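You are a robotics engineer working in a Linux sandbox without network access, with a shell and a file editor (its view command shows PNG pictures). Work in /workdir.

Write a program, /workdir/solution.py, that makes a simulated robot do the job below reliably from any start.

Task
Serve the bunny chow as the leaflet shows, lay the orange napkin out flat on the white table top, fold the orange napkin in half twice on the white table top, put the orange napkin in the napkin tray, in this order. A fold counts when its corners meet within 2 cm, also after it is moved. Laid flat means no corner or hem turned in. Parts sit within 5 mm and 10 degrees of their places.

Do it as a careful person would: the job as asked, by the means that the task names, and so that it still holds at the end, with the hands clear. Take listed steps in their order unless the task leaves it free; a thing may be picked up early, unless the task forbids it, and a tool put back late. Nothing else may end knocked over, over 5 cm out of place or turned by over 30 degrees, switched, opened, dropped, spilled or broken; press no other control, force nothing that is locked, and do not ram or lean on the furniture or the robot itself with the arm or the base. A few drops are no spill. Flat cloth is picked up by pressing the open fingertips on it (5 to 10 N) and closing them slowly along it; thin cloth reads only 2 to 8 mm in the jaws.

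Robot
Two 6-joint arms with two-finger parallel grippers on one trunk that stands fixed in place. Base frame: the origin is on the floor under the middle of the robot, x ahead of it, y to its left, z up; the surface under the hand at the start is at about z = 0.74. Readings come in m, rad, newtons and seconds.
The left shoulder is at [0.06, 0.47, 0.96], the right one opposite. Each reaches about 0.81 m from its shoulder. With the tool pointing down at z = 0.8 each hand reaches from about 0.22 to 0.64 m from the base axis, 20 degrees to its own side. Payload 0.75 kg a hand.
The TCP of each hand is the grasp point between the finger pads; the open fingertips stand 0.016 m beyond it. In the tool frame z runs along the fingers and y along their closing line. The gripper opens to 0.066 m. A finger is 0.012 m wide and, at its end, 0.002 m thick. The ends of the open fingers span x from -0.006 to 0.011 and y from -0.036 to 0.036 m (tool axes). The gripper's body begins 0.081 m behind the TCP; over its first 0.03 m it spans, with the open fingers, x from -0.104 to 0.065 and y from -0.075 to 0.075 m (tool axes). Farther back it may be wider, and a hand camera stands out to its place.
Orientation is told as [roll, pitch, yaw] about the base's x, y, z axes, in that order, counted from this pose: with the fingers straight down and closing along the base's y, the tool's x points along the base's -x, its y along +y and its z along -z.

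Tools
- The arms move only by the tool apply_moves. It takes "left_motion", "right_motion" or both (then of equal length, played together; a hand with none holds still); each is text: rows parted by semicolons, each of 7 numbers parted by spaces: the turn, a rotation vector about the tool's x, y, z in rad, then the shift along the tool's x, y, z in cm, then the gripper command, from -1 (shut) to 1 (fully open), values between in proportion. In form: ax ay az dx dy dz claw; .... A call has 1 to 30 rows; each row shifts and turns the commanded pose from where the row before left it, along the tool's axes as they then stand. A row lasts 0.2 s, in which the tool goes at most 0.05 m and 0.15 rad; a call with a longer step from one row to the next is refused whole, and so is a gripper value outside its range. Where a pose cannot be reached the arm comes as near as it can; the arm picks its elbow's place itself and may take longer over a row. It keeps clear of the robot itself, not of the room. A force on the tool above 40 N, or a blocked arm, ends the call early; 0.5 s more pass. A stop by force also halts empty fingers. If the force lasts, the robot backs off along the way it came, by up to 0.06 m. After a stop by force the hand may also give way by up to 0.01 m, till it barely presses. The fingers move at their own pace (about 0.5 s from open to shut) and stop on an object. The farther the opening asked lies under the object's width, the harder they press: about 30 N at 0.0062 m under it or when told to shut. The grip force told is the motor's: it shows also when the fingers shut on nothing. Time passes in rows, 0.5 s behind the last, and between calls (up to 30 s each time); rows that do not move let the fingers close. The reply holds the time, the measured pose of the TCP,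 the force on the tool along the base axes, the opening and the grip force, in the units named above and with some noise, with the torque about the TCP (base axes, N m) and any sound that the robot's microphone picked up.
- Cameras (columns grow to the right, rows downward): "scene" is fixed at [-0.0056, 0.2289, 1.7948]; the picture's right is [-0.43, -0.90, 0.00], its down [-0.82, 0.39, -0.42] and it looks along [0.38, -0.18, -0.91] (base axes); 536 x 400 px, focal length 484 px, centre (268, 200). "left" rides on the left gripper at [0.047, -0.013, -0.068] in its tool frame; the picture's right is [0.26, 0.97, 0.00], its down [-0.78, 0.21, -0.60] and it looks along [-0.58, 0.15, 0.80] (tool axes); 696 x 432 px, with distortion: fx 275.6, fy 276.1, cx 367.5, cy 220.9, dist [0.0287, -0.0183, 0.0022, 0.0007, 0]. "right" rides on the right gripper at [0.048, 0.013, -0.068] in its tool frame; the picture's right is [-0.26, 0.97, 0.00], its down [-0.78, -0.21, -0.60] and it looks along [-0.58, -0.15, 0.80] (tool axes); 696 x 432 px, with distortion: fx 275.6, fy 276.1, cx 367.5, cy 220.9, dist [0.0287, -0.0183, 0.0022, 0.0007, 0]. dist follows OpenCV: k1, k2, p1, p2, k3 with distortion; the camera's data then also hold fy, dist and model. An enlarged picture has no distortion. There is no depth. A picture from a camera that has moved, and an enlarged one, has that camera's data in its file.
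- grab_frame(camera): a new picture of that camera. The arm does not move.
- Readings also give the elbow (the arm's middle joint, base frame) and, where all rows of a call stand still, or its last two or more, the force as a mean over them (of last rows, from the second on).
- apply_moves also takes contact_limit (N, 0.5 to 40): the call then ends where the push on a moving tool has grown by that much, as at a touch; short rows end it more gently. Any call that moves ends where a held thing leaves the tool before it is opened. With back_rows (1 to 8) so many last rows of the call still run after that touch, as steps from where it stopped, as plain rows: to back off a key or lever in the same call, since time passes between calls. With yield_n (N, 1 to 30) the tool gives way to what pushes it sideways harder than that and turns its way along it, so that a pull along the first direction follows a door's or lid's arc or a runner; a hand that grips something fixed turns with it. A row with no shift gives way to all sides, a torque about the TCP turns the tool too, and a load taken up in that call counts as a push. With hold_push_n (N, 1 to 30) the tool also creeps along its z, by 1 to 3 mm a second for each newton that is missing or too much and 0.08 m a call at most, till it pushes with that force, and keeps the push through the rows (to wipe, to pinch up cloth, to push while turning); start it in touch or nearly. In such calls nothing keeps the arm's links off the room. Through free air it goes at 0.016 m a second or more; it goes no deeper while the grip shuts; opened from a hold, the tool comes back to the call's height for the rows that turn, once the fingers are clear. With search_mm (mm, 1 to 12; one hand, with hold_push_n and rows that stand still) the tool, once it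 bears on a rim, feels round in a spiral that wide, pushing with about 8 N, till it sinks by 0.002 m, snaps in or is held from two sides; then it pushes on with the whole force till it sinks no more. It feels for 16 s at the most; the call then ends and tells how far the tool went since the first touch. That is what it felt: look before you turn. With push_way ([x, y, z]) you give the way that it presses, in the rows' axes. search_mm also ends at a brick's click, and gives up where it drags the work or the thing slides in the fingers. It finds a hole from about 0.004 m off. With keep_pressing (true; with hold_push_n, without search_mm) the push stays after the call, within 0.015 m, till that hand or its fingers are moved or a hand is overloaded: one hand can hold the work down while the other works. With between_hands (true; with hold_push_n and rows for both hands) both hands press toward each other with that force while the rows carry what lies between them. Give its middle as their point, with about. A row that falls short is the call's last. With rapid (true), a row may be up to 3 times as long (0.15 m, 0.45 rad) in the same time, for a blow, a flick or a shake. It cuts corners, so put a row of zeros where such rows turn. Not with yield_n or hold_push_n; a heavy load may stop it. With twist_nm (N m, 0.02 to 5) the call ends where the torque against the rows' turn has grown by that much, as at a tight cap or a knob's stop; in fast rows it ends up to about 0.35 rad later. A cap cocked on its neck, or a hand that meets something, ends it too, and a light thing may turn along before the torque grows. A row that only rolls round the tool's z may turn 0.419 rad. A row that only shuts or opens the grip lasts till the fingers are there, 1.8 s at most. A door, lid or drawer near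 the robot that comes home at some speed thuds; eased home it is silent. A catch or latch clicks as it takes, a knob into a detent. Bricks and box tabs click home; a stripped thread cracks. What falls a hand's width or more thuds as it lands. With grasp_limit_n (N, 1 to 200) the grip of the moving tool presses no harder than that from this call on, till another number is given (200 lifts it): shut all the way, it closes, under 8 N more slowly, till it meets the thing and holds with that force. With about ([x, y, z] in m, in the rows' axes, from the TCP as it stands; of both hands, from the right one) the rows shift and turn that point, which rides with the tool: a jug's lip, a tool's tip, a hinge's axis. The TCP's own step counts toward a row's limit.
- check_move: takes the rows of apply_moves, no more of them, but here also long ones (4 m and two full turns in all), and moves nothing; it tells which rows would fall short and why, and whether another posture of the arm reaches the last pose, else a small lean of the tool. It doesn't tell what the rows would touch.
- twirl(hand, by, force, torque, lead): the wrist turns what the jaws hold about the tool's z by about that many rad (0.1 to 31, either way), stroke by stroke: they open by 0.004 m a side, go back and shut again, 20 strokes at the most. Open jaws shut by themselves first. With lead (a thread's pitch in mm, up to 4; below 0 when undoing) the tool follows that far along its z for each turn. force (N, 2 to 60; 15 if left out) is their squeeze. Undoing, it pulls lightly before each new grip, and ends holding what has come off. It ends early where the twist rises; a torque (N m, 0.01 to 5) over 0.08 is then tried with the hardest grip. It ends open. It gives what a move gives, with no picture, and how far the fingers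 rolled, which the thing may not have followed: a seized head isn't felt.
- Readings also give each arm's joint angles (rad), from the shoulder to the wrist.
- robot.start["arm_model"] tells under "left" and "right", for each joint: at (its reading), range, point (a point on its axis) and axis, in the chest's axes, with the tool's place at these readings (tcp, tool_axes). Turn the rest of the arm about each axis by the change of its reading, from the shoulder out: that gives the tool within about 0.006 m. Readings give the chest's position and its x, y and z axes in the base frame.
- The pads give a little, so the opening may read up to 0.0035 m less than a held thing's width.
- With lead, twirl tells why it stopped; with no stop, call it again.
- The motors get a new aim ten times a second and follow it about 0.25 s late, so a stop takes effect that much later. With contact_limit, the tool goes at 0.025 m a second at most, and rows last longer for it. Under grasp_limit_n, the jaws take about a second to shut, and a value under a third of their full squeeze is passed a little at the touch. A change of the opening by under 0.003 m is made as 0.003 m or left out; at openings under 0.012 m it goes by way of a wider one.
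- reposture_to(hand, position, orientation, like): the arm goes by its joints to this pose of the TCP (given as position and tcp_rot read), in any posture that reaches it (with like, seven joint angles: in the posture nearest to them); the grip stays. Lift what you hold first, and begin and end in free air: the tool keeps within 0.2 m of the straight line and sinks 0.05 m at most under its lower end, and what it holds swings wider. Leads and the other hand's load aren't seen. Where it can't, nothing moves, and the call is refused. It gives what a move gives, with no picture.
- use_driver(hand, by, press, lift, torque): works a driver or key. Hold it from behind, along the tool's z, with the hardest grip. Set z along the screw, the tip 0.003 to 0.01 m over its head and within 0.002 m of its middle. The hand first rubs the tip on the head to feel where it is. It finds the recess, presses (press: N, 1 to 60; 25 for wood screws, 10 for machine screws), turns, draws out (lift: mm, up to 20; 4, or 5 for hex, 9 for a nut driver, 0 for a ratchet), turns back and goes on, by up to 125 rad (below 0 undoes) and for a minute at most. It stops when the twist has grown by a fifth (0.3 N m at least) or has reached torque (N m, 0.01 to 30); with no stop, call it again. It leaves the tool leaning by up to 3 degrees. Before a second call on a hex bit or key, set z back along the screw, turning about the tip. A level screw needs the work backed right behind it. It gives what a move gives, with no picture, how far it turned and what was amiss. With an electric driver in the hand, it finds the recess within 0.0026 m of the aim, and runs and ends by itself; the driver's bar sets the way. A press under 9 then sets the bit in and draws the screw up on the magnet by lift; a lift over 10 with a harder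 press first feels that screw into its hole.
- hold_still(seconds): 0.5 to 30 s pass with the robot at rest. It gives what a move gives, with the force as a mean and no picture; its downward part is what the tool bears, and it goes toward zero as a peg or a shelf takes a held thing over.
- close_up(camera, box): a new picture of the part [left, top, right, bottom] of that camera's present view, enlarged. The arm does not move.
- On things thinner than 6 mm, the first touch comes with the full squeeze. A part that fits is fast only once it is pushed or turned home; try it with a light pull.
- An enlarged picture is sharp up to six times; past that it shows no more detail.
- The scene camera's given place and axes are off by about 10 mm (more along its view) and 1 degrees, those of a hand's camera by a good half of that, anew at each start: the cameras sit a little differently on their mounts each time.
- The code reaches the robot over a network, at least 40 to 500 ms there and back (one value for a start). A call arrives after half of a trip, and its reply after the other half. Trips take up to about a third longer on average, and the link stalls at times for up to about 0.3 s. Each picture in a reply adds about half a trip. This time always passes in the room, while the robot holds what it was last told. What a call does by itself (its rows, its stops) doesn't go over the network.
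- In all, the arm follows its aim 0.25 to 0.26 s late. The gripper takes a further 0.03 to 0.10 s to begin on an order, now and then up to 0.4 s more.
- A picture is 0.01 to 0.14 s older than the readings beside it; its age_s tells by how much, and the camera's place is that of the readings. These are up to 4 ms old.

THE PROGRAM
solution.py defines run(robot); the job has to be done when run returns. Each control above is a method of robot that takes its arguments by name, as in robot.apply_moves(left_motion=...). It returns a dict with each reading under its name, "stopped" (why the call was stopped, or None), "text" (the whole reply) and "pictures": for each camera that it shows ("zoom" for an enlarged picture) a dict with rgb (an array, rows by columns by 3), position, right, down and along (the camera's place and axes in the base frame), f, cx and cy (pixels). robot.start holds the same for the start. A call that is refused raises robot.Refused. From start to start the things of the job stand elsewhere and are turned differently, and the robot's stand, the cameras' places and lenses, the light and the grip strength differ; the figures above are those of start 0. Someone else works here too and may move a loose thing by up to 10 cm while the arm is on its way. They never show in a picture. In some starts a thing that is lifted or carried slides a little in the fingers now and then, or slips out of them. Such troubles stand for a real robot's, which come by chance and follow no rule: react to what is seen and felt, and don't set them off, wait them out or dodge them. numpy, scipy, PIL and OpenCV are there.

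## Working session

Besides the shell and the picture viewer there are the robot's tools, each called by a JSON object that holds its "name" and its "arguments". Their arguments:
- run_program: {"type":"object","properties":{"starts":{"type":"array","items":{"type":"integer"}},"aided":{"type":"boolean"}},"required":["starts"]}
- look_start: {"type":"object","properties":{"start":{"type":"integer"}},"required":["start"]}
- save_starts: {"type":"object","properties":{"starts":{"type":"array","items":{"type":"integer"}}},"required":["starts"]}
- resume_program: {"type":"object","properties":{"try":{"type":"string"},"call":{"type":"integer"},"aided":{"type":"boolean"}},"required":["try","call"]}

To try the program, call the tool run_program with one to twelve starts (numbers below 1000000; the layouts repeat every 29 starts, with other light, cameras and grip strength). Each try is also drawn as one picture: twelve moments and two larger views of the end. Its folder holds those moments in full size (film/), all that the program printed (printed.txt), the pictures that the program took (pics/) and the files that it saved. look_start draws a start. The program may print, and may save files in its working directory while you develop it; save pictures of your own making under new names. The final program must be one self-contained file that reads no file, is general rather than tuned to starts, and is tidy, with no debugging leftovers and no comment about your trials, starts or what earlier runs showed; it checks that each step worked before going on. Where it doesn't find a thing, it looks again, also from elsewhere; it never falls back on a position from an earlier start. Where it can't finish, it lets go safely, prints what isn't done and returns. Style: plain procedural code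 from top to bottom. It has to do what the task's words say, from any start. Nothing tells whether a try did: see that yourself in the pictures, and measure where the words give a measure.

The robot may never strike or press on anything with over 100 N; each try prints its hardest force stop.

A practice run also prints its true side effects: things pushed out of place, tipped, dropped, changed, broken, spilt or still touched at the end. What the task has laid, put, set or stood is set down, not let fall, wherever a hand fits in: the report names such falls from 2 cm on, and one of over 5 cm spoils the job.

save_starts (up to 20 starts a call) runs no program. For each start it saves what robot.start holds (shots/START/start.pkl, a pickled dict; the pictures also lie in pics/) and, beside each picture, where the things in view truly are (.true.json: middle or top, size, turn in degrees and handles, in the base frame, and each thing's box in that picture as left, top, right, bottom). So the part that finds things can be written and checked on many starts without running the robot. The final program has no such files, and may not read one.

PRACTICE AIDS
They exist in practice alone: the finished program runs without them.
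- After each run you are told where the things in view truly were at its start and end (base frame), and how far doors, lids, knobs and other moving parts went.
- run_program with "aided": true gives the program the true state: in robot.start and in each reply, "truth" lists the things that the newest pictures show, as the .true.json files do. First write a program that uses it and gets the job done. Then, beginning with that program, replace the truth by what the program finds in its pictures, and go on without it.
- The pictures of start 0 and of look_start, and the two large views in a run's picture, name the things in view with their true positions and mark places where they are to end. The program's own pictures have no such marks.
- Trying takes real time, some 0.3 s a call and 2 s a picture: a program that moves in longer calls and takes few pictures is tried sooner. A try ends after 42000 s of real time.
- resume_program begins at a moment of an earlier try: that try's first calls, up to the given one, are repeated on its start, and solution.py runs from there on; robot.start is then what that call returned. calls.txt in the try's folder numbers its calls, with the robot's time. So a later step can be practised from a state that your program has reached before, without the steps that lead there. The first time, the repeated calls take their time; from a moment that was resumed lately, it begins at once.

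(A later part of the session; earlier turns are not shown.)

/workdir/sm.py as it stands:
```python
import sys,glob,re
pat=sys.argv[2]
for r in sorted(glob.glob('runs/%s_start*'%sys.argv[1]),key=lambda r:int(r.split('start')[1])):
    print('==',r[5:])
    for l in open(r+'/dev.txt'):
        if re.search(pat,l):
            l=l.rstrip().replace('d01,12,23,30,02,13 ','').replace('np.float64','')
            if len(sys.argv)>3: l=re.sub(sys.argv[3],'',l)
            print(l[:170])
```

{"name": "run_program", "arguments": {"starts": [18,19,20,21,22,23,24,25,26,27,28,29], "aided": true}}

```text
start 18: the program ran to its end; ended at 1003 s after 559 calls; force stops 1, the hardest at 48 N; side effects: none; picture: runs/121_start18/film.png
truly, at the start (base frame, m): serving board middle [0.306, -0.125, 0.748], turned -90.0 degrees; curry-filled loaf middle [0.442, -0.175, 0.77], turned 12.0 degrees; bread plug middle [0.345, -0.348, 0.752], turned 112.0 degrees; sambal spoon middle [0.429, 0.043, 0.746], turned 166.0 degrees; carrot sambal dish middle [0.554, -0.131, 0.756], turned 107.0 degrees; chutney dish middle [0.519, -0.326, 0.756], turned -150.0 degrees; raita dish middle [0.436, -0.08, 0.756], turned -36.0 degrees; orange napkin middle [0.399, 0.205, 0.76], its own corners [[0.387, 0.225, 0.741], [0.353, 0.15, 0.753], [0.387, 0.083, 0.744], [0.484, 0.277, 0.741]], 28% lying open; white table top top [0.506, 0.09, 0.74], turned -90.0 degrees; tray top [0.313, 0.453, 0.745], turned -93.0 degrees; napkin tray middle [0.313, 0.453, 0.754], turned -93.0 degrees
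truly, at the end (base frame, m): serving board middle [0.311, -0.123, 0.748], turned -88.0 degrees; curry-filled loaf middle [0.308, -0.061, 0.779], turned -88.0 degrees; bread plug middle [0.307, -0.063, 0.812], turned -88.0 degrees; sambal spoon middle [0.257, -0.164, 0.755], turned -87.0 degrees; carrot sambal dish middle [0.361, -0.134, 0.765], turned 129.0 degrees; chutney dish middle [0.363, -0.197, 0.765], turned 137.0 degrees; raita dish middle [0.309, -0.168, 0.765], turned -5.0 degrees; orange napkin middle [0.304, 0.465, 0.755], its own corners [[0.363, 0.361, 0.753], [0.288, 0.338, 0.782], [0.342, 0.442, 0.746], [0.353, 0.48, 0.749]], 27% lying open; white table top top [0.506, 0.09, 0.74], turned -90.0 degrees; tray top [0.313, 0.453, 0.745], turned -93.0 degrees; napkin tray middle [0.313, 0.453, 0.754], turned -93.0 degrees

start 19: the program ran to its end; ended at 807 s after 398 calls; force stops 0; side effects: none; picture: runs/121_start19/film.png
truly, at the start (base frame, m): serving board middle [0.352, -0.203, 0.748], turned -100.0 degrees; curry-filled loaf middle [0.49, -0.406, 0.77], turned 177.0 degrees; bread plug middle [0.516, 0.005, 0.752], turned -99.0 degrees; sambal spoon middle [0.571, -0.149, 0.746], turned -145.0 degrees; carrot sambal dish middle [0.534, -0.28, 0.756], turned -168.0 degrees; chutney dish middle [0.592, -0.427, 0.756], turned 164.0 degrees; raita dish middle [0.342, -0.377, 0.756], turned 4.0 degrees; orange napkin middle [0.45, 0.182, 0.761], its own corners [[0.433, 0.206, 0.74], [0.396, 0.166, 0.756], [0.453, 0.049, 0.741], [0.541, 0.247, 0.742]], 29% lying open; white table top top [0.556, 0.04, 0.74], turned -90.0 degrees; tray top [0.45, 0.402, 0.745], turned -80.0 degrees; leaflet middle [0.753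, -0.145, 0.873], turned -93.0 degrees
truly, at the end (base frame, m): serving board middle [0.352, -0.199, 0.748], turned -100.0 degrees; curry-filled loaf middle [0.362, -0.137, 0.779], turned 80.0 degrees; bread plug middle [0.363, -0.139, 0.812], turned 81.0 degrees; sambal spoon middle [0.291, -0.227, 0.755], turned -98.0 degrees; carrot sambal dish middle [0.398, -0.219, 0.765], turned 89.0 degrees; chutney dish middle [0.388, -0.283, 0.765], turned 92.0 degrees; raita dish middle [0.34, -0.242, 0.765], turned -84.0 degrees; orange napkin middle [0.446, 0.406, 0.749], its own corners [[0.533, 0.337, 0.746], [0.505, 0.348, 0.753], [0.52, 0.364, 0.754], [0.539, 0.359, 0.747]], 28% lying open; white table top top [0.556, 0.04, 0.74], turned -90.0 degrees; tray top [0.449, 0.406, 0.745], turned -79.0 degrees; napkin tray middle [0.449, 0.406, 0.754], turned -79.0 degrees

start 20: the program ran to its end; ended at 654 s after 379 calls; force stops 1, the hardest at 48 N; side effects: none; picture: runs/121_start20/film.png
truly, at the start (base frame, m): serving board middle [0.346, -0.206, 0.748], turned -93.0 degrees; curry-filled loaf middle [0.407, -0.476, 0.77], turned -152.0 degrees; bread plug middle [0.511, -0.2, 0.752], turned -160.0 degrees; sambal spoon middle [0.499, -0.035, 0.746], turned 99.0 degrees; carrot sambal dish middle [0.504, -0.295, 0.756], turned 165.0 degrees; chutney dish middle [0.453, -0.382, 0.756], turned -164.0 degrees; raita dish middle [0.263, -0.397, 0.756], turned 18.0 degrees; orange napkin middle [0.448, 0.127, 0.756], its own corners [[0.415, 0.139, 0.74], [0.391, 0.061, 0.769], [0.494, 0.002, 0.754], [0.508, 0.198, 0.742]], 31% lying open; white table top top [0.506, 0.04, 0.74], turned -90.0 degrees; tray top [0.461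, 0.447, 0.745], turned -60.0 degrees; leaflet middle [0.707, -0.164, 0.873], turned -89.0 degrees; napkin tray middle [0.461, 0.447, 0.754], turned -60.0 degrees
truly, at the end (base frame, m): serving board middle [0.347, -0.206, 0.748], turned -94.0 degrees; curry-filled loaf middle [0.351, -0.143, 0.779], turned 86.0 degrees; bread plug middle [0.35, -0.145, 0.812], turned 86.0 degrees; sambal spoon middle [0.287, -0.244, 0.755], turned -94.0 degrees; carrot sambal dish middle [0.396, -0.222, 0.765], turned 84.0 degrees; chutney dish middle [0.391, -0.285, 0.765], turned 99.0 degrees; raita dish middle [0.34, -0.25, 0.765], turned -2.0 degrees; orange napkin middle [0.42, 0.103, 0.749], its own corners [[0.498, 0.223, 0.741], [0.42, -0.054, 0.743], [0.46, 0.043, 0.743], [0.479, 0.104, 0.742]], 33% lying open; white table top top [0.506, 0.04, 0.74], turned -90.0 degrees; tray top [0.461, 0.447, 0.745], turned -60.0 degrees; napkin tray middle [0.461, 0.447, 0.754], turned -60.0 degrees

start 21: the program ran to its end; ended at 675 s after 385 calls; force stops 0; side effects: none; picture: runs/121_start21/film.png
truly, at the start (base frame, m): serving board middle [0.332, -0.269, 0.748], turned -71.0 degrees; curry-filled loaf middle [0.546, -0.377, 0.77], turned -150.0 degrees; bread plug middle [0.535, -0.235, 0.752], turned -124.0 degrees; sambal spoon middle [0.52, -0.058, 0.746], turned 154.0 degrees; carrot sambal dish middle [0.397, -0.088, 0.756], turned 23.0 degrees; chutney dish middle [0.423, -0.485, 0.756], turned -161.0 degrees; raita dish middle [0.306, -0.469, 0.756], turned 141.0 degrees; orange napkin middle [0.377, 0.126, 0.754], its own corners [[0.34, 0.133, 0.741], [0.32, 0.076, 0.758], [0.402, -0.016, 0.741], [0.445, 0.22, 0.741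]], 37% lying open; white table top top [0.506, -0.01, 0.74], turned -90.0 degrees; tray top [0.424, 0.349, 0.745], turned -119.0 degrees; napkin tray middle [0.424, 0.349, 0.754], turned -119.0 degrees
truly, at the end (base frame, m): serving board middle [0.331, -0.271, 0.748], turned -71.0 degrees; curry-filled loaf middle [0.31, -0.211, 0.779], turned 109.0 degrees; bread plug middle [0.309, -0.212, 0.812], turned 108.0 degrees; sambal spoon middle [0.29, -0.329, 0.755], turned -72.0 degrees; carrot sambal dish middle [0.381, -0.267, 0.765], turned -45.0 degrees; chutney dish middle [0.404, -0.327, 0.765], turned 130.0 degrees; raita dish middle [0.341, -0.315, 0.765], turned -153.0 degrees; orange napkin middle [0.415, 0.347, 0.749], its own corners [[0.452, 0.259, 0.748], [0.436, 0.256, 0.754], [0.464, 0.257, 0.749], [0.454, 0.258, 0.747]], 27% lying open; white table top top [0.506, -0.01, 0.74], turned -90.0 degrees; tray top [0.424, 0.349, 0.745], turned -119.0 degrees; napkin tray middle [0.424, 0.349, 0.754], turned -119.0 degrees

start 22: the program ran to its end; ended at 618 s after 379 calls; force stops 0; side effects: none; picture: runs/121_start22/film.png
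truly, at the start (base frame, m): serving board middle [0.325, -0.299, 0.748], turned -81.0 degrees; curry-filled loaf middle [0.277, -0.521, 0.77], turned -167.0 degrees; bread plug middle [0.429, -0.491, 0.752], turned 92.0 degrees; sambal spoon middle [0.514, -0.201, 0.746], turned 0.0 degrees; carrot sambal dish middle [0.568, -0.402, 0.756], turned 98.0 degrees; chutney dish middle [0.485, -0.295, 0.756], turned -160.0 degrees; raita dish middle [0.476, -0.378, 0.756], turned -80.0 degrees; orange napkin middle [0.421, 0.041, 0.76], its own corners [[0.404, 0.067, 0.74], [0.37, 0.008, 0.746], [0.425, -0.1, 0.746], [0.503, 0.092, 0.741]], 31% lying open; white table top top [0.506, -0.06, 0.74], turned -90.0 degrees; tray top [0.304, 0.348, 0.745], turned -91.0 degrees; leaflet middle [0.705, -0.26, 0.873], turned -90.0 degrees; napkin tray middle [0.304, 0.348, 0.754], turned -91.0 degrees
truly, at the end (base frame, m): serving board middle [0.326, -0.296, 0.748], turned -81.0 degrees; curry-filled loaf middle [0.316, -0.234, 0.779], turned 99.0 degrees; bread plug middle [0.314, -0.233, 0.812], turned -81.0 degrees; sambal spoon middle [0.277, -0.346, 0.755], turned -81.0 degrees; carrot sambal dish middle [0.377, -0.3, 0.765], turned 19.0 degrees; chutney dish middle [0.388, -0.363, 0.765], turned 117.0 degrees; raita dish middle [0.329, -0.34, 0.765], turned 62.0 degrees; orange napkin middle [0.417, 0.098, 0.75], its own corners [[0.455, 0.114, 0.742], [0.46, 0.005, 0.742], [0.49, 0.034, 0.741], [0.45, 0.109, 0.741]], 26% lying open; white table top top [0.506, -0.06, 0.74], turned -90.0 degrees; tray top [0.301, 0.36, 0.745], turned -88.0 degrees; napkin tray middle [0.301, 0.36, 0.754], turned -88.0 degrees

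start 23: the program ran to its end; ended at 735 s after 401 calls; force stops 0; side effects: none; picture: runs/121_start23/film.png
truly, at the start (base frame, m): serving board middle [0.319, -0.168, 0.748], turned -90.0 degrees; curry-filled loaf middle [0.472, -0.209, 0.77], turned 47.0 degrees; bread plug middle [0.565, -0.223, 0.752], turned -5.0 degrees; sambal spoon middle [0.52, -0.091, 0.746], turned -44.0 degrees; carrot sambal dish middle [0.483, -0.301, 0.756], turned -108.0 degrees; chutney dish middle [0.401, -0.405, 0.756], turned -93.0 degrees; raita dish middle [0.527, -0.397, 0.756], turned -156.0 degrees; orange napkin middle [0.445, 0.194, 0.76], its own corners [[0.427, 0.22, 0.741], [0.451, 0.106, 0.748], [0.458, 0.061, 0.741], [0.512, 0.27, 0.744]], 27% lying open; white table top top [0.506, 0.04, 0.74], turned -90.0 degrees; tray top [0.443, 0.449, 0.745], turned -110.0 degrees; leaflet middle [0.702, -0.206, 0.873], turned -90.0 degrees; napkin tray middle [0.443, 0.449, 0.754], turned -110.0 degrees
truly, at the end (base frame, m): serving board middle [0.322, -0.164, 0.748], turned -92.0 degrees; curry-filled loaf middle [0.323, -0.102, 0.779], turned -92.0 degrees; bread plug middle [0.324, -0.101, 0.812], turned 88.0 degrees; sambal spoon middle [0.266, -0.203, 0.755], turned -91.0 degrees; carrot sambal dish middle [0.371, -0.178, 0.765], turned -139.0 degrees; chutney dish middle [0.37, -0.242, 0.765], turned 177.0 degrees; raita dish middle [0.317, -0.209, 0.765], turned 137.0 degrees; orange napkin middle [0.432, 0.445, 0.748], its own corners [[0.473, 0.357, 0.746], [0.468, 0.352, 0.749], [0.472, 0.355, 0.749], [0.472, 0.36, 0.746]], 26% lying open; white table top top [0.506, 0.04, 0.74], turned -90.0 degrees; tray top [0.443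, 0.449, 0.745], turned -110.0 degrees; napkin tray middle [0.443, 0.449, 0.754], turned -110.0 degrees

start 24: the program ran to its end; ended at 672 s after 416 calls; force stops 0; side effects: none; picture: runs/121_start24/film.png
truly, at the start (base frame, m): serving board middle [0.301, -0.174, 0.748], turned -85.0 degrees; curry-filled loaf middle [0.42, -0.516, 0.77], turned 106.0 degrees; bread plug middle [0.518, -0.351, 0.752], turned -130.0 degrees; sambal spoon middle [0.487, -0.124, 0.746], turned 130.0 degrees; carrot sambal dish middle [0.539, -0.265, 0.756], turned 80.0 degrees; chutney dish middle [0.46, -0.429, 0.756], turned -13.0 degrees; raita dish middle [0.274, -0.422, 0.756], turned 12.0 degrees; orange napkin middle [0.45, 0.039, 0.76], its own corners [[0.435, 0.068, 0.74], [0.382, -0.013, 0.743], [0.426, -0.08, 0.741], [0.55, 0.125, 0.741]], 32% lying open; white table top top [0.506, -0.06, 0.74], turned -90.0 degrees; tray top [0.371, 0.346, 0.745], turned -53.0 degrees; leaflet middle [0.702, -0.267, 0.873], turned -94.0 degrees; napkin tray middle [0.371, 0.346, 0.754], turned -53.0 degrees
truly, at the end (base frame, m): serving board middle [0.304, -0.171, 0.748], turned -84.0 degrees; curry-filled loaf middle [0.297, -0.109, 0.779], turned 96.0 degrees; bread plug middle [0.298, -0.109, 0.812], turned -84.0 degrees; sambal spoon middle [0.251, -0.217, 0.755], turned -84.0 degrees; carrot sambal dish middle [0.354, -0.178, 0.765], turned 36.0 degrees; chutney dish middle [0.362, -0.241, 0.765], turned -102.0 degrees; raita dish middle [0.305, -0.215, 0.765], turned 64.0 degrees; orange napkin middle [0.411, 0.12, 0.746], its own corners [[0.466, 0.039, 0.741], [0.465, 0.033, 0.743], [0.484, 0.054, 0.741], [0.447, 0.083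, 0.741]], 28% lying open; white table top top [0.506, -0.06, 0.74], turned -90.0 degrees; tray top [0.371, 0.346, 0.745], turned -53.0 degrees; napkin tray middle [0.371, 0.346, 0.754], turned -53.0 degrees

start 25: the program ran to its end; ended at 925 s after 504 calls; force stops 0; side effects: none; picture: runs/121_start25/film.png
truly, at the start (base frame, m): serving board middle [0.289, -0.176, 0.748], turned -89.0 degrees; curry-filled loaf middle [0.386, -0.354, 0.77], turned 110.0 degrees; bread plug middle [0.429, -0.174, 0.752], turned 156.0 degrees; sambal spoon middle [0.498, -0.069, 0.746], turned 153.0 degrees; carrot sambal dish middle [0.518, -0.354, 0.756], turned 6.0 degrees; chutney dish middle [0.279, -0.461, 0.756], turned 32.0 degrees; raita dish middle [0.317, -0.02, 0.756], turned 10.0 degrees; orange napkin middle [0.383, 0.151, 0.762], its own corners [[0.359, 0.17, 0.74], [0.339, 0.112, 0.751], [0.432, 0.032, 0.741], [0.43, 0.231, 0.741]], 26% lying open; white table top top [0.506, 0.04, 0.74], turned -90.0 degrees; tray top [0.403, 0.452, 0.745], turned -67.0 degrees; napkin tray middle [0.403, 0.452, 0.754], turned -67.0 degrees; leaflet middle [0.704, -0.14, 0.873], turned -85.0 degrees
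truly, at the end (base frame, m): serving board middle [0.294, -0.177, 0.748], turned -88.0 degrees; curry-filled loaf middle [0.291, -0.114, 0.779], turned 92.0 degrees; bread plug middle [0.292, -0.116, 0.812], turned 92.0 degrees; sambal spoon middle [0.239, -0.221, 0.755], turned -88.0 degrees; carrot sambal dish middle [0.344, -0.187, 0.765], turned -86.0 degrees; chutney dish middle [0.346, -0.251, 0.765], turned -55.0 degrees; raita dish middle [0.292, -0.221, 0.765], turned -46.0 degrees; orange napkin middle [0.4, 0.457, 0.753], its own corners [[0.472, 0.425, 0.746], [0.488, 0.41, 0.748], [0.49, 0.426, 0.747], [0.47, 0.426, 0.746]], 25% lying open; white table top top [0.506, 0.04, 0.74], turned -90.0 degrees; tray top [0.403, 0.452, 0.745], turned -67.0 degrees; napkin tray middle [0.403, 0.452, 0.754], turned -67.0 degrees

start 26: the program ran to its end; ended at 640 s after 388 calls; force stops 0; side effects: none; picture: runs/121_start26/film.png
truly, at the start (base frame, m): serving board middle [0.307, -0.17, 0.748], turned -96.0 degrees; curry-filled loaf middle [0.467, -0.093, 0.77], turned -87.0 degrees; bread plug middle [0.486, -0.264, 0.752], turned 175.0 degrees; sambal spoon middle [0.449, -0.476, 0.746], turned -169.0 degrees; carrot sambal dish middle [0.462, -0.183, 0.756], turned 118.0 degrees; chutney dish middle [0.464, 0.005, 0.756], turned 66.0 degrees; raita dish middle [0.339, -0.413, 0.756], turned -180.0 degrees; orange napkin middle [0.384, 0.179, 0.761], its own corners [[0.356, 0.202, 0.741], [0.325, 0.152, 0.766], [0.407, 0.047, 0.742], [0.441, 0.266, 0.748]], 31% lying open; white table top top [0.506, 0.04, 0.74], turned -90.0 degrees; tray top [0.311, 0.446, 0.745], turned -88.0 degrees; napkin tray middle [0.311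, 0.446, 0.754], turned -88.0 degrees; leaflet middle [0.713, -0.164, 0.873], turned -92.0 degrees
truly, at the end (base frame, m): serving board middle [0.307, -0.164, 0.748], turned -94.0 degrees; curry-filled loaf middle [0.313, -0.102, 0.779], turned 86.0 degrees; bread plug middle [0.312, -0.104, 0.812], turned -94.0 degrees; carrot sambal dish middle [0.355, -0.18, 0.765], turned 18.0 degrees; chutney dish middle [0.351, -0.243, 0.765], turned -22.0 degrees; raita dish middle [0.3, -0.208, 0.765], turned -154.0 degrees; orange napkin middle [0.417, 0.108, 0.752], its own corners [[0.464, 0.229, 0.741], [0.454, -0.039, 0.742], [0.444, 0.054, 0.741], [0.45, 0.068, 0.741]], 27% lying open; tray top [0.311, 0.446, 0.745], turned -88.0 degrees; napkin tray middle [0.311, 0.446, 0.754], turned -88.0 degrees

start 27: the program ran to its end; ended at 692 s after 430 calls; force stops 0; side effects: none; picture: runs/121_start27/film.png
truly, at the start (base frame, m): serving board middle [0.277, -0.242, 0.748], turned -4.0 degrees; curry-filled loaf middle [0.487, -0.217, 0.77], turned 123.0 degrees; bread plug middle [0.509, -0.446, 0.752], turned -103.0 degrees; sambal spoon middle [0.379, -0.064, 0.746], turned -22.0 degrees; carrot sambal dish middle [0.319, -0.546, 0.756], turned 45.0 degrees; chutney dish middle [0.412, -0.399, 0.756], turned 138.0 degrees; raita dish middle [0.326, -0.409, 0.756], turned 163.0 degrees; orange napkin middle [0.408, 0.132, 0.759], its own corners [[0.385, 0.148, 0.74], [0.348, 0.087, 0.767], [0.454, 0.004, 0.741], [0.475, 0.211, 0.741]], 30% lying open; white table top top [0.456, -0.01, 0.74], turned -90.0 degrees; tray top [0.362, 0.382, 0.745], turned -80.0 degrees; leaflet middle [0.662, -0.172, 0.873], turned -92.0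 degrees; napkin tray middle [0.362, 0.382, 0.754], turned -80.0 degrees
truly, at the end (base frame, m): serving board middle [0.299, -0.244, 0.748], turned -3.0 degrees; curry-filled loaf middle [0.235, -0.241, 0.779], turned -3.0 degrees; bread plug middle [0.234, -0.242, 0.812], turned 176.0 degrees; sambal spoon middle [0.334, -0.302, 0.755], turned -3.0 degrees; carrot sambal dish middle [0.313, -0.195, 0.765], turned 44.0 degrees; chutney dish middle [0.377, -0.198, 0.765], turned 136.0 degrees; raita dish middle [0.342, -0.251, 0.765], turned -69.0 degrees; orange napkin middle [0.344, 0.387, 0.752], its own corners [[0.382, 0.287, 0.749], [0.346, 0.281, 0.776], [0.429, 0.388, 0.754], [0.401, 0.347, 0.746]], 27% lying open; white table top top [0.456, -0.01, 0.74], turned -90.0 degrees; tray top [0.362, 0.382, 0.745], turned -80.0 degrees; napkin tray middle [0.362, 0.382, 0.754], turned -80.0 degrees

start 28: the program ran to its end; ended at 868 s after 502 calls; force stops 1, the hardest at 47 N; side effects: none; picture: runs/121_start28/film.png
truly, at the start (base frame, m): serving board middle [0.245, -0.225, 0.748], turned -81.0 degrees; curry-filled loaf middle [0.487, -0.409, 0.77], turned 21.0 degrees; bread plug middle [0.398, -0.298, 0.752], turned 39.0 degrees; sambal spoon middle [0.42, -0.154, 0.746], turned 109.0 degrees; carrot sambal dish middle [0.228, -0.439, 0.756], turned -165.0 degrees; chutney dish middle [0.511, -0.301, 0.756], turned 32.0 degrees; raita dish middle [0.501, -0.161, 0.756], turned -27.0 degrees; orange napkin middle [0.323, 0.099, 0.759], its own corners [[0.299, 0.117, 0.74], [0.271, 0.044, 0.749], [0.338, -0.029, 0.741], [0.404, 0.162, 0.741]], 30% lying open; white table top top [0.456, -0.01, 0.74],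 turned -90.0 degrees; tray top [0.395, 0.43, 0.745], turned -99.0 degrees; leaflet middle [0.663, -0.126, 0.873], turned -90.0 degrees
truly, at the end (base frame, m): serving board middle [0.274, -0.222, 0.748], turned -81.0 degrees; curry-filled loaf middle [0.262, -0.161, 0.779], turned -81.0 degrees; bread plug middle [0.261, -0.163, 0.812], turned -81.0 degrees; sambal spoon middle [0.226, -0.271, 0.755], turned -80.0 degrees; carrot sambal dish middle [0.324, -0.226, 0.765], turned 112.0 degrees; chutney dish middle [0.335, -0.29, 0.765], turned -50.0 degrees; raita dish middle [0.276, -0.267, 0.765], turned -108.0 degrees; orange napkin middle [0.388, 0.433, 0.754], its own corners [[0.36, 0.301, 0.741], [0.471, 0.385, 0.748], [0.409, 0.413, 0.746], [0.41, 0.343, 0.756]], 33% lying open; white table top top [0.456, -0.01, 0.74], turned -90.0 degrees; tray top [0.393, 0.426, 0.745], turned -99.0 degrees; napkin tray middle [0.393, 0.426, 0.754], turned -99.0 degrees

start 29: the program ran to its end; ended at 716 s after 416 calls; force stops 1, the hardest at 55 N; side effects: none; picture: runs/121_start29/film.png
truly, at the start (base frame, m): serving board middle [0.292, -0.208, 0.748], turned -93.0 degrees; curry-filled loaf middle [0.448, -0.098, 0.77], turned 59.0 degrees; bread plug middle [0.383, 0.008, 0.752], turned -14.0 degrees; sambal spoon middle [0.485, -0.198, 0.746], turned -155.0 degrees; carrot sambal dish middle [0.55, -0.083, 0.756], turned 143.0 degrees; chutney dish middle [0.382, -0.402, 0.756], turned -6.0 degrees; raita dish middle [0.277, -0.375, 0.756], turned -136.0 degrees; orange napkin middle [0.471, 0.186, 0.759], its own corners [[0.447, 0.205, 0.741], [0.422, 0.133, 0.749], [0.506, 0.051, 0.741], [0.531, 0.258,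 0.743]], 28% lying open; white table top top [0.506, 0.04, 0.74], turned -90.0 degrees; tray top [0.389, 0.428, 0.745], turned -78.0 degrees; napkin tray middle [0.389, 0.428, 0.754], turned -78.0 degrees; leaflet middle [0.715, -0.168, 0.873], turned -92.0 degrees
truly, at the end (base frame, m): serving board middle [0.294, -0.205, 0.748], turned -93.0 degrees; curry-filled loaf middle [0.297, -0.142, 0.779], turned -93.0 degrees; bread plug middle [0.297, -0.144, 0.812], turned 87.0 degrees; sambal spoon middle [0.235, -0.241, 0.755], turned -93.0 degrees; carrot sambal dish middle [0.343, -0.22, 0.765], turned 167.0 degrees; chutney dish middle [0.339, -0.283, 0.765], turned -101.0 degrees; raita dish middle [0.288, -0.249, 0.765], turned 132.0 degrees; orange napkin middle [0.405, 0.09, 0.751], its own corners [[0.399, 0.147, 0.741], [0.395, -0.05, 0.753], [0.439, 0.039, 0.757], [0.444, 0.057, 0.743]], 24% lying open; white table top top [0.506, 0.04, 0.74], turned -90.0 degrees; tray top [0.389, 0.428, 0.745], turned -78.0 degrees; napkin tray middle [0.389, 0.428, 0.754], turned -78.0 degrees
```

```bash
cd /workdir; python3 sm.py 121 'VARIANT|FOLD|gathered|pinched|hang|off|F2|CHECK|TRAY|LAY FAILED|lift' | cut -c1-175
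```

```text
== 121_start18
VARIANT 0.052 0.025
FOLD 1 [-0.99  0.15] 2>1: -292,-1,0 3>0: -257,0,0 | z 1 top 16
   touch [ 1 -2  3] 7N [0 0 3] 7N 3.6s [0.0109, 0.0123]   gathered 2>1: -260,5,0 3>0: -224,6,0 | z 1 top 16
   lift [4, 3] 5.8s 0.9s 1.0s 1.0s gap [0.0018, 0.0024]
   pinched 2>1: -262,4,0 3>0: -226,4,0 | z 1 top 17
   hang 2>1: -10,-1,3 3>0: -2,-3,7 | z 18 top 165
   off 2>1: 1,-4,1 3>0: -1,-3,0 | z 1 top 7
   CHECK 2 ok
FOLD 2 [0.17 0.98] 0>3: -3,0,0 1>3: -298,-1,0 2>3: -294,0,1 | z 1 top 7 max 298
   touch [10 -6  3] 17N 2.4s [0.0119]   gathered 0>3: -1,-2,0 1>3: -280,-2,0 2>3: -274,-1,1 | z 1 top 31 max 280
   lift [3] 5.8s 1.0s 1.0s 1.0s gap [0.0032]
   pinched 0>3: 2,-2,-1 1>3: -269,-5,-1 2>3: -262,-5,0 | z 2 top 37 max 272
   hang 0>3: 124,20,-3 1>3: -160,-5,-3 2>3: -74,-37,-3 | z 4 top 123 max 285
   off 0>3: 106,19,-1 1>3: -177,22,-1 2>3: -101,-40,-1 | z 2 top 37 max 283
   CHECK 4 BAD
F2 max 283 rel 32,103,-1 -101,-147,-1 -10,-108,-1 c3 [496. 133.   2.] open 0.36 top 37
   hang 0>3: 38,-46,-39 1>3: -131,29,-39 2>3: 18,-12,-33 | z 40 top 171 max 184
   off 0>3: -106,9,-5 1>3: -134,87,-6 2>3: -28,0,-1 | z 7 top 51 max 160
TRAY max 160 rel 30,-102,-5 -33,-156,-6 10,-27,-1 c3 [371. 407.   7.] open 0.29 top 51
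TRAY max 152 rel 32,-106,27 -25,-150,13 9,-27,-1 c3 [353. 450.   7.] open 0.29 top 41
TRAY max 160 rel 39,-104,14 -25,-157,21 5,-33,-1 c3 [350. 466.   7.] open 0.28 top 39
TRAY max 160 rel 43,-111,4 -22,-155,33 0,-40,-3 c3 [353. 480.   9.] open 0.27 top 42
== 121_start19
VARIANT 0.064 0.025
FOLD 1 [-1.   -0.03] 2>1: -291,2,3 3>0: -290,0,0 | z 1 top 10
   touch [ 1 -1  3] 7N [2 1 3] 6N 4.1s [0.0126, 0.013]   gathered 2>1: -259,8,3 3>0: -261,6,0 | z 1 top 18
   lift [5, 3] 1.6s gap [0.0018, 0.0018]
   pinched 2>1: -259,9,3 3>0: -262,8,0 | z 1 top 19
   hang 2>1: -16,2,5 3>0: -1,-4,1 | z 15 top 163
   off 2>1: 2,-1,4 3>0: -1,-2,1 | z 3 top 8
   CHECK 2 ok
FOLD 2 [-0.01  1.  ] 0>3: -2,1,-1 1>3: -295,2,1 2>3: -294,4,5 | z 2 top 8 max 295
   touch [ 1 -2  4] 8N 10.0s [0.0161]   gathered 0>3: 3,1,-1 1>3: -249,15,1 2>3: -245,16,2 | z 2 top 35 max 252
   lift [4] 1.6s gap [0.0022]
   pinched 0>3: 4,1,-1 1>3: -243,27,1 2>3: -238,27,2 | z 2 top 36 max 248
   hang 0>3: -8,-1,-9 1>3: -45,35,-9 2>3: -44,18,2 | z 35 top 179 max 58
   off 0>3: -16,4,0 1>3: -20,42,8 2>3: -6,22,4 | z 1 top 25 max 47
   CHECK 4 ok
F2 max 47 rel -3,-16,0 -41,-22,8 -22,-7,4 c3 [487.  47.   1.] open 0.26 top 25
   hang 0>3: -29,-11,-11 1>3: -44,10,6 2>3: -32,-9,19 | z 12 top 168 max 46
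   off 0>3: -22,6,-1 1>3: -11,34,6 2>3: 5,19,7 | z 7 top 22 max 36
TRAY max 36 rel -10,-21,-1 -35,-5,6 -18,8,7 c3 [539. 359.   7.] open 0.28 top 22
== 121_start20
VARIANT 0.052 0
FOLD 1 [-0.99  0.1 ] 2>1: -289,-2,0 3>0: -288,-2,2 | z 1 top 8
   touch [ 2 -2  3] 6N [2 1 3] 6N 3.9s [0.013, 0.0132]   gathered 2>1: -251,1,0 3>0: -255,3,2 | z 1 top 18
   lift [3, 3] 1.4s gap [0.0019, 0.0019]
   pinched 2>1: -235,7,0 3>0: -263,9,2 | z 1 top 21
   hang 2>1: -6,15,29 3>0: 0,9,-1 | z 15 top 164
   off 2>1: 19,9,0 3>0: -6,9,0 | z 2 top 13
   CHECK 2 ok
FOLD 2 [0.1  0.99] 0>3: 9,6,0 1>3: -284,2,1 2>3: -293,21,1 | z 1 top 13 max 303
   touch [3 0 2] 17N 4.0s [0.0116]   gathered 0>3: 10,5,0 1>3: -245,12,1 2>3: -247,32,1 | z 1 top 25 max 258
   lift [2] 1.7s gap [0.0084]
   pinched 0>3: 10,5,0 1>3: -244,13,1 2>3: -245,32,0 | z 1 top 26 max 256
   hang 0>3: 125,6,-7 1>3: -130,8,-6 2>3: -29,1,-6 | z 8 top 132 max 255
   off 0>3: 122,-8,-1 1>3: -167,44,1 2>3: -65,14,1 | z 2 top 41 max 293
   CHECK 4 BAD
F2 max 293 rel 48,112,-1 -96,-143,1 -35,-57,1 c3 [481. 107.   2.] open 0.33 top 41
== 121_start21
VARIANT 0.064 0
FOLD 1 [-0.99 -0.12] 2>1: -286,4,0 3>0: -291,0,0 | z 1 top 10
   touch [ 1 -1  4] 6N [2 1 2] 6N 4.3s [0.0122, 0.013]   gathered 2>1: -248,4,0 3>0: -260,3,0 | z 1 top 15
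   lift [5, 2] 1.5s gap [0.0018, 0.002]
   pinched 2>1: -235,7,0 3>0: -263,3,0 | z 1 top 18
   hang 2>1: 7,0,-10 3>0: -1,-14,3 | z 36 top 164
   off 2>1: -24,-8,-3 3>0: -5,-14,0 | z 4 top 15
   CHECK 2 ok
FOLD 2 [-0.06  1.  ] 0>3: -14,4,0 1>3: -305,23,3 2>3: -296,0,0 | z 1 top 15 max 306
   touch [ 1 -1  4] 8N 4.2s [0.0151]   gathered 0>3: -13,2,0 1>3: -264,27,3 2>3: -257,2,0 | z 1 top 46 max 265
   lift [4] 5.8s 1.1s 1.0s 1.0s gap [0.0025]
   pinched 0>3: -10,2,0 1>3: -255,32,3 2>3: -250,6,0 | z 1 top 45 max 258
   hang 0>3: -6,1,3 1>3: -23,38,-12 2>3: -26,11,-2 | z 24 top 176 max 45
   off 0>3: -1,4,0 1>3: -19,40,7 2>3: -11,5,2 | z 1 top 21 max 45
   CHECK 4 ok
F2 max 45 rel -4,-1,0 -37,-25,7 -3,-11,2 c3 [461.  38.   1.] open 0.27 top 21
   hang 0>3: -4,1,1 1>3: -30,20,-5 2>3: -18,1,6 | z 11 top 159 max 36
   off 0>3: 1,2,1 1>3: -1,18,7 2>3: -2,-10,2 | z 7 top 27 max 28
TRAY max 28 rel -2,0,1 -16,-9,7 10,3,2 c3 [454. 258.   7.] open 0.27 top 27
== 121_start22
VARIANT 0.052 0.025
FOLD 1 [-1.   -0.04] 2>1: -290,-3,-1 3>0: -279,11,0 | z 2 top 6
   touch [ 0 -1  2] 7N [-1  2  1] 8N 3.2s [0.0114, 0.0118]   gathered 2>1: -256,-1,0 3>0: -239,16,0 | z 1 top 21
   lift [5, 1] 1.0s gap [0.0019, 0.0019]
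   pinched 2>1: -258,18,0 3>0: -218,30,0 | z 1 top 20
   hang 2>1: -13,7,5 3>0: 8,19,-5 | z 17 top 168
   off 2>1: 3,7,0 3>0: -3,22,0 | z 1 top 15
   CHECK 2 ok
FOLD 2 [-0.03  1.  ] 0>3: 22,3,0 1>3: -272,-12,0 2>3: -279,-9,0 | z 1 top 15 max 302
   touch [ 5 -7  3] 16N 2.4s [0.0122]   gathered 0>3: 22,1,0 1>3: -240,-8,0 2>3: -240,-8,0 | z 1 top 51 max 262
   lift [3] 5.6s 0.8s 0.8s 0.8s gap [0.0022]
   pinched 0>3: 26,2,0 1>3: -232,-14,0 2>3: -231,-15,0 | z 1 top 54 max 259
   hang 0>3: 24,1,1 1>3: -58,-22,-11 2>3: -51,-38,-9 | z 12 top 145 max 86
   off 0>3: 7,-3,1 1>3: -106,-6,1 2>3: -77,-34,0 | z 1 top 34 max 113
   CHECK 4 BAD
F2 max 113 rel 4,6,1 -14,-105,1 19,-82,0 c3 [453. 111.   1.] open 0.25 top 34
== 121_start23
VARIANT 0.064 0.025
FOLD 1 [-1.   -0.01] 2>1: -290,-1,0 3>0: -282,16,0 | z 1 top 13
   touch [1 2 2] 8N [1 0 2] 7N 5.0s [0.0129, 0.0129]   gathered 2>1: -258,1,0 3>0: -253,18,0 | z 1 top 15
   lift [4, 3] 1.2s gap [0.0019, 0.0019]
   pinched 2>1: -261,-1,0 3>0: -253,15,0 | z 1 top 17
   hang 2>1: -10,-3,6 3>0: 0,10,7 | z 18 top 165
   off 2>1: 4,-3,1 3>0: 3,8,9 | z 1 top 15
   CHECK 2 ok
FOLD 2 [0. 1.] 0>3: 8,-3,-9 1>3: -286,-7,-9 2>3: -283,-3,-8 | z 10 top 15 max 294
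   touch [ 1 -1  2] 8N 6.8s [0.0156]   gathered 0>3: 8,-2,-8 1>3: -236,0,-8 2>3: -233,4,-7 | z 9 top 29 max 244
   lift [2] 1.6s gap [0.0027]
   pinched 0>3: 8,-3,-10 1>3: -227,-2,-10 2>3: -225,3,-9 | z 11 top 30 max 235
   hang 0>3: 0,-4,-10 1>3: -4,-9,-12 2>3: -13,-6,-8 | z 44 top 178 max 16
   off 0>3: -23,-1,4 1>3: -24,-8,5 2>3: -23,-6,9 | z 8 top 20 max 26
   CHECK 4 ok
F2 max 26 rel 0,-23,4 7,-24,5 5,-23,9 c3 [478.  88.   8.] open 0.25 top 20
   hang 0>3: -5,5,-13 1>3: -19,4,-17 2>3: -22,3,-10 | z 21 top 164 max 26
   off 0>3: -3,-1,0 1>3: -8,4,3 2>3: -5,0,3 | z 6 top 21 max 9
TRAY max 9 rel 2,-2,0 -1,-9,3 2,-5,3 c3 [472. 360.   6.] open 0.26 top 21
== 121_start24
VARIANT 0.052 0
FOLD 1 [-1.   -0.01] 2>1: -291,-1,0 3>0: -292,-3,4 | z 1 top 8
   touch [0 0 1] 7N [1 1 2] 9N 2.4s [0.0139, 0.0135]   gathered 2>1: -256,1,0 3>0: -256,1,4 | z 1 top 22
   lift [7, 2] 1.0s gap [0.0018, 0.002]
   pinched 2>1: -259,2,0 3>0: -260,1,4 | z 1 top 16
   hang 2>1: -13,3,4 3>0: 0,-3,2 | z 31 top 178
   off 2>1: 3,-2,1 3>0: 0,0,5 | z 1 top 8
   CHECK 2 ok
FOLD 2 [0.04 1.  ] 0>3: 0,0,-5 1>3: -295,-2,-5 2>3: -293,1,-4 | z 6 top 8 max 295
   touch [ 1 -2  1] 8N 2.2s [0.0128]   gathered 0>3: 1,-2,-5 1>3: -258,-10,-5 2>3: -255,-6,-4 | z 6 top 43 max 259
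   lift [2] 1.3s gap [0.002]
   pinched 0>3: 5,-5,-4 1>3: -236,-27,-2 2>3: -220,-27,-4 | z 5 top 35 max 242
   hang 0>3: -20,-18,-10 1>3: -45,-20,-14 2>3: -45,-20,8 | z 22 top 175 max 51
   off 0>3: -45,-20,0 1>3: -55,-19,3 2>3: -37,-35,0 | z 1 top 26 max 59
   CHECK 4 ok
F2 max 59 rel 23,-43,0 24,-54,3 38,-34,0 c3 [448.  81.   1.] open 0.27 top 26
== 121_start25
VARIANT 0.064 0
FOLD 1 [-1.    0.04] 2>1: -290,3,3 3>0: -291,1,4 | z 1 top 8
   touch [ 0 -1  1] 7N [1 0 3] 7N 3.5s [0.0128, 0.0136]   gathered 2>1: -258,6,-1 3>0: -257,5,5 | z 2 top 16
   lift [3, 3] 1.3s gap [0.0018, 0.0018]
   pinched 2>1: -260,2,-1 3>0: -260,2,5 | z 2 top 16
   hang 2>1: -28,4,3 3>0: -2,0,1 | z 20 top 167
   off 2>1: -7,-2,1 3>0: -5,-3,3 | z 2 top 14
   CHECK 2 ok
FOLD 2 [0.07 1.  ] 0>3: -3,5,-3 1>3: -300,10,-2 2>3: -297,3,-1 | z 4 top 14 max 300
   touch [ 2 -1  1] 7N 5.8s [0.0166]   gathered 0>3: -3,5,-3 1>3: -257,9,-2 2>3: -255,2,-1 | z 4 top 34 max 258
   lift [1] 1.4s gap [0.0024]
   pinched 0>3: -2,6,-3 1>3: -244,11,-1 2>3: -237,6,-2 | z 4 top 38 max 245
   hang 0>3: -14,-7,9 1>3: -25,23,-21 2>3: -33,13,-7 | z 37 top 182 max 44
   off 0>3: -2,-25,2 1>3: -34,0,-6 2>3: -25,-10,2 | z 7 top 19 max 42
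   CHECK 4 ok
F2 max 42 rel 25,0,2 2,-34,-6 12,-24,2 c3 [457.  82.   7.] open 0.27 top 19
   hang 0>3: 4,-5,6 1>3: -20,-38,-5 2>3: -20,-38,7 | z 16 top 165 max 43
   off 0>3: -1,-2,0 1>3: -15,-19,2 2>3: 1,-20,1 | z 6 top 32 max 24
TRAY max 24 rel 2,-2,0 11,-21,2 19,-7,1 c3 [470. 426.   6.] open 0.25 top 32
== 121_start26
VARIANT 0.052 0.025
FOLD 1 [-1.    0.01] 2>1: -281,-5,0 3>0: -290,-2,6 | z 1 top 17
   touch [1 0 4] 8N [2 2 3] 7N 2.2s [0.0125, 0.0121]   gathered 2>1: -255,-1,0 3>0: -259,-3,5 | z 1 top 24
   lift [5, 4] 1.3s gap [0.0018, 0.002]
   pinched 2>1: -236,6,0 3>0: -263,6,5 | z 1 top 20
   hang 2>1: -13,15,30 3>0: -5,11,-3 | z 15 top 163
   off 2>1: 21,13,0 3>0: -8,9,4 | z 2 top 13
   CHECK 2 ok
FOLD 2 [0.02 1.  ] 0>3: 9,8,-4 1>3: -282,-4,-3 2>3: -295,17,-3 | z 5 top 13 max 304
   touch [ 2 -4  4] 8N 2.3s [0.012]   gathered 0>3: 9,6,-4 1>3: -245,0,-4 2>3: -252,14,-4 | z 5 top 22 max 261
   lift [4] 1.1s gap [0.0087]
   pinched 0>3: 10,6,-4 1>3: -240,-3,-4 2>3: -246,10,-4 | z 5 top 20 max 256
   hang 0>3: 159,-2,-27 1>3: -89,-14,-27 2>3: -3,14,-15 | z 28 top 161 max 248
   off 0>3: 158,-29,5 1>3: -108,-3,1 2>3: -12,7,0 | z 1 top 48 max 267
   CHECK 4 BAD
F2 max 267 rel 29,158,5 3,-108,1 -7,-12,0 c3 [448.  67.   1.] open 0.27 top 48
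== 121_start27
VARIANT 0.064 0.025
FOLD 1 [-1.   -0.02] 2>1: -288,0,0 3>0: -291,-5,0 | z 1 top 8
   touch [ 0 -1  3] 8N [0 1 3] 7N 3.7s [0.0124, 0.0129]   gathered 2>1: -256,2,0 3>0: -265,2,0 | z 1 top 16
   lift [4, 4] 1.3s gap [0.0018, 0.0018]
   pinched 2>1: -258,4,0 3>0: -264,0,0 | z 1 top 17
   hang 2>1: -9,-3,6 3>0: -12,-5,2 | z 15 top 164
   off 2>1: 3,-3,1 3>0: -5,-4,1 | z 1 top 13
   CHECK 2 ok
FOLD 2 [0.04 1.  ] 0>3: -4,5,-1 1>3: -296,-3,-1 2>3: -293,0,0 | z 2 top 13 max 296
   touch [ 1 -1  2] 8N 5.5s [0.015]   gathered 0>3: -3,5,-1 1>3: -246,-3,-1 2>3: -244,2,0 | z 2 top 35 max 246
   lift [15] 1.1s gap [0.0022]
   pinched 0>3: -2,4,-1 1>3: -222,4,-1 2>3: -227,9,-1 | z 2 top 47 max 228
   hang 0>3: -1,1,-2 1>3: -19,36,-33 2>3: -19,27,-22 | z 61 top 188 max 53
   off 0>3: -5,6,0 1>3: -34,26,1 2>3: -25,17,-1 | z 2 top 20 max 43
   CHECK 4 BAD
F2 max 43 rel -6,-5,0 -26,-34,1 -17,-25,-1 c3 [479.  83.   2.] open 0.27 top 20
   hang 0>3: -67,-12,0 1>3: -98,-20,4 2>3: -17,-25,15 | z 1 top 159 max 100
   off 0>3: -54,26,24 1>3: -75,54,22 2>3: 36,-34,9 | z 6 top 52 max 142
TRAY max 142 rel -7,-60,24 -27,-89,22 20,45,9 c3 [394. 303.   6.] open 0.28 top 52
TRAY max 140 rel -11,-64,4 -47,-76,32 20,44,9 c3 [403. 349.   6.] open 0.27 top 42
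TRAY max 139 rel -9,-63,3 -44,-76,30 21,45,8 c3 [400. 348.   6.] open 0.27 top 42
TRAY max 137 rel -10,-62,3 -45,-73,30 22,45,8 c3 [401. 347.   6.] open 0.27 top 41
== 121_start28
VARIANT 0.052 0
FOLD 1 [-0.99 -0.12] 2>1: -289,-3,0 3>0: -277,8,0 | z 1 top 9
   touch [0 0 1] 7N [2 1 3] 7N 7.6s [0.0128, 0.013]   gathered 2>1: -252,-8,-1 3>0: -239,7,0 | z 2 top 23
   lift [2, 4] 1.2s gap [0.0017, 0.002]
   pinched 2>1: -224,4,0 3>0: -245,19,0 | z 1 top 22
   hang 2>1: -11,6,21 3>0: 1,17,15 | z 16 top 168
   off 2>1: 16,5,0 3>0: 11,21,1 | z 1 top 16
   CHECK 2 ok
FOLD 2 [-0.14  0.99] 0>3: 21,-11,-1 1>3: -276,-12,-1 2>3: -280,3,-1 | z 2 top 16 max 301
   touch [ 2 -2  1] 8N 2.6s [0.0119]   gathered 0>3: 19,-13,-1 1>3: -241,-11,-1 2>3: -244,6,-1 | z 2 top 36 max 264
   lift [2] 1.3s gap [0.0017]
   pinched 0>3: 19,-14,-1 1>3: -246,-11,-1 2>3: -248,7,-1 | z 2 top 32 max 268
   hang 0>3: 129,50,-24 1>3: -129,-20,-25 2>3: -11,-15,-8 | z 26 top 165 max 267
   off 0>3: 98,41,-1 1>3: -170,13,3 2>3: -68,-3,0 | z 2 top 49 max 269
   CHECK 4 BAD
F2 max 269 rel -41,98,-1 -13,-170,3 3,-68,0 c3 [420. 124.   2.] open 0.24 top 49
   hang 0>3: 71,50,0 1>3: -46,-56,-1 2>3: -12,8,28 | z 2 top 164 max 158
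   off 0>3: 41,84,-17 1>3: 2,-72,7 2>3: 52,-23,-9 | z 18 top 44 max 163
TRAY max 163 rel -78,-51,-17 36,62,7 -33,47,-9 c3 [385. 309.  18.] open 0.3 top 44
TRAY max 128 rel -25,-56,-15 32,58,-7 -35,58,-10 c3 [409. 344.  16.] open 0.33 top 41
TRAY max 136 rel -25,-58,-15 35,64,-8 -33,62,-10 c3 [409. 343.  16.] open 0.33 top 41
TRAY max 139 rel -26,-60,-15 36,65,-8 -32,62,-10 c3 [410. 343.  16.] open 0.33 top 41
== 121_start29
VARIANT 0.064 0
FOLD 1 [-1.   -0.01] 2>1: -295,3,0 3>0: -291,4,-2 | z 1 top 6
   touch [0 0 0] 7N [1 0 2] 8N 3.4s [0.0122, 0.0119]   gathered 2>1: -260,3,0 3>0: -256,4,-1 | z 1 top 24
   lift [6, 2] 1.3s gap [0.0017, 0.002]
   pinched 2>1: -239,16,0 3>0: -263,16,-3 | z 1 top 18
   hang 2>1: -2,12,15 3>0: 3,11,-1 | z 19 top 166
   off 2>1: 11,9,0 3>0: -3,11,2 | z 1 top 8
   CHECK 2 ok
FOLD 2 [0.01 1.  ] 0>3: 11,3,-2 1>3: -284,2,-2 2>3: -293,13,-2 | z 3 top 8 max 304
 4.3s [0.0146]   gathered 0>3: 14,2,-3 1>3: -247,-1,-3 2>3: -247,7,-3 | z 4 top 32 max 261
   lift [6] 1.1s gap [0.0075]
   pinched 0>3: 16,2,-2 1>3: -248,-1,-2 2>3: -249,7,-2 | z 3 top 26 max 265
   hang 0>3: 103,41,-38 1>3: -85,-13,-38 2>3: -8,5,-18 | z 39 top 179 max 195
   off 0>3: 98,31,-2 1>3: -105,50,2 2>3: -19,10,12 | z 3 top 53 max 203
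   CHECK 4 BAD
F2 max 203 rel -74,71,-2 5,-116,2 0,-21,12 c3 [441.  52.   3.] open 0.23 top 53
```

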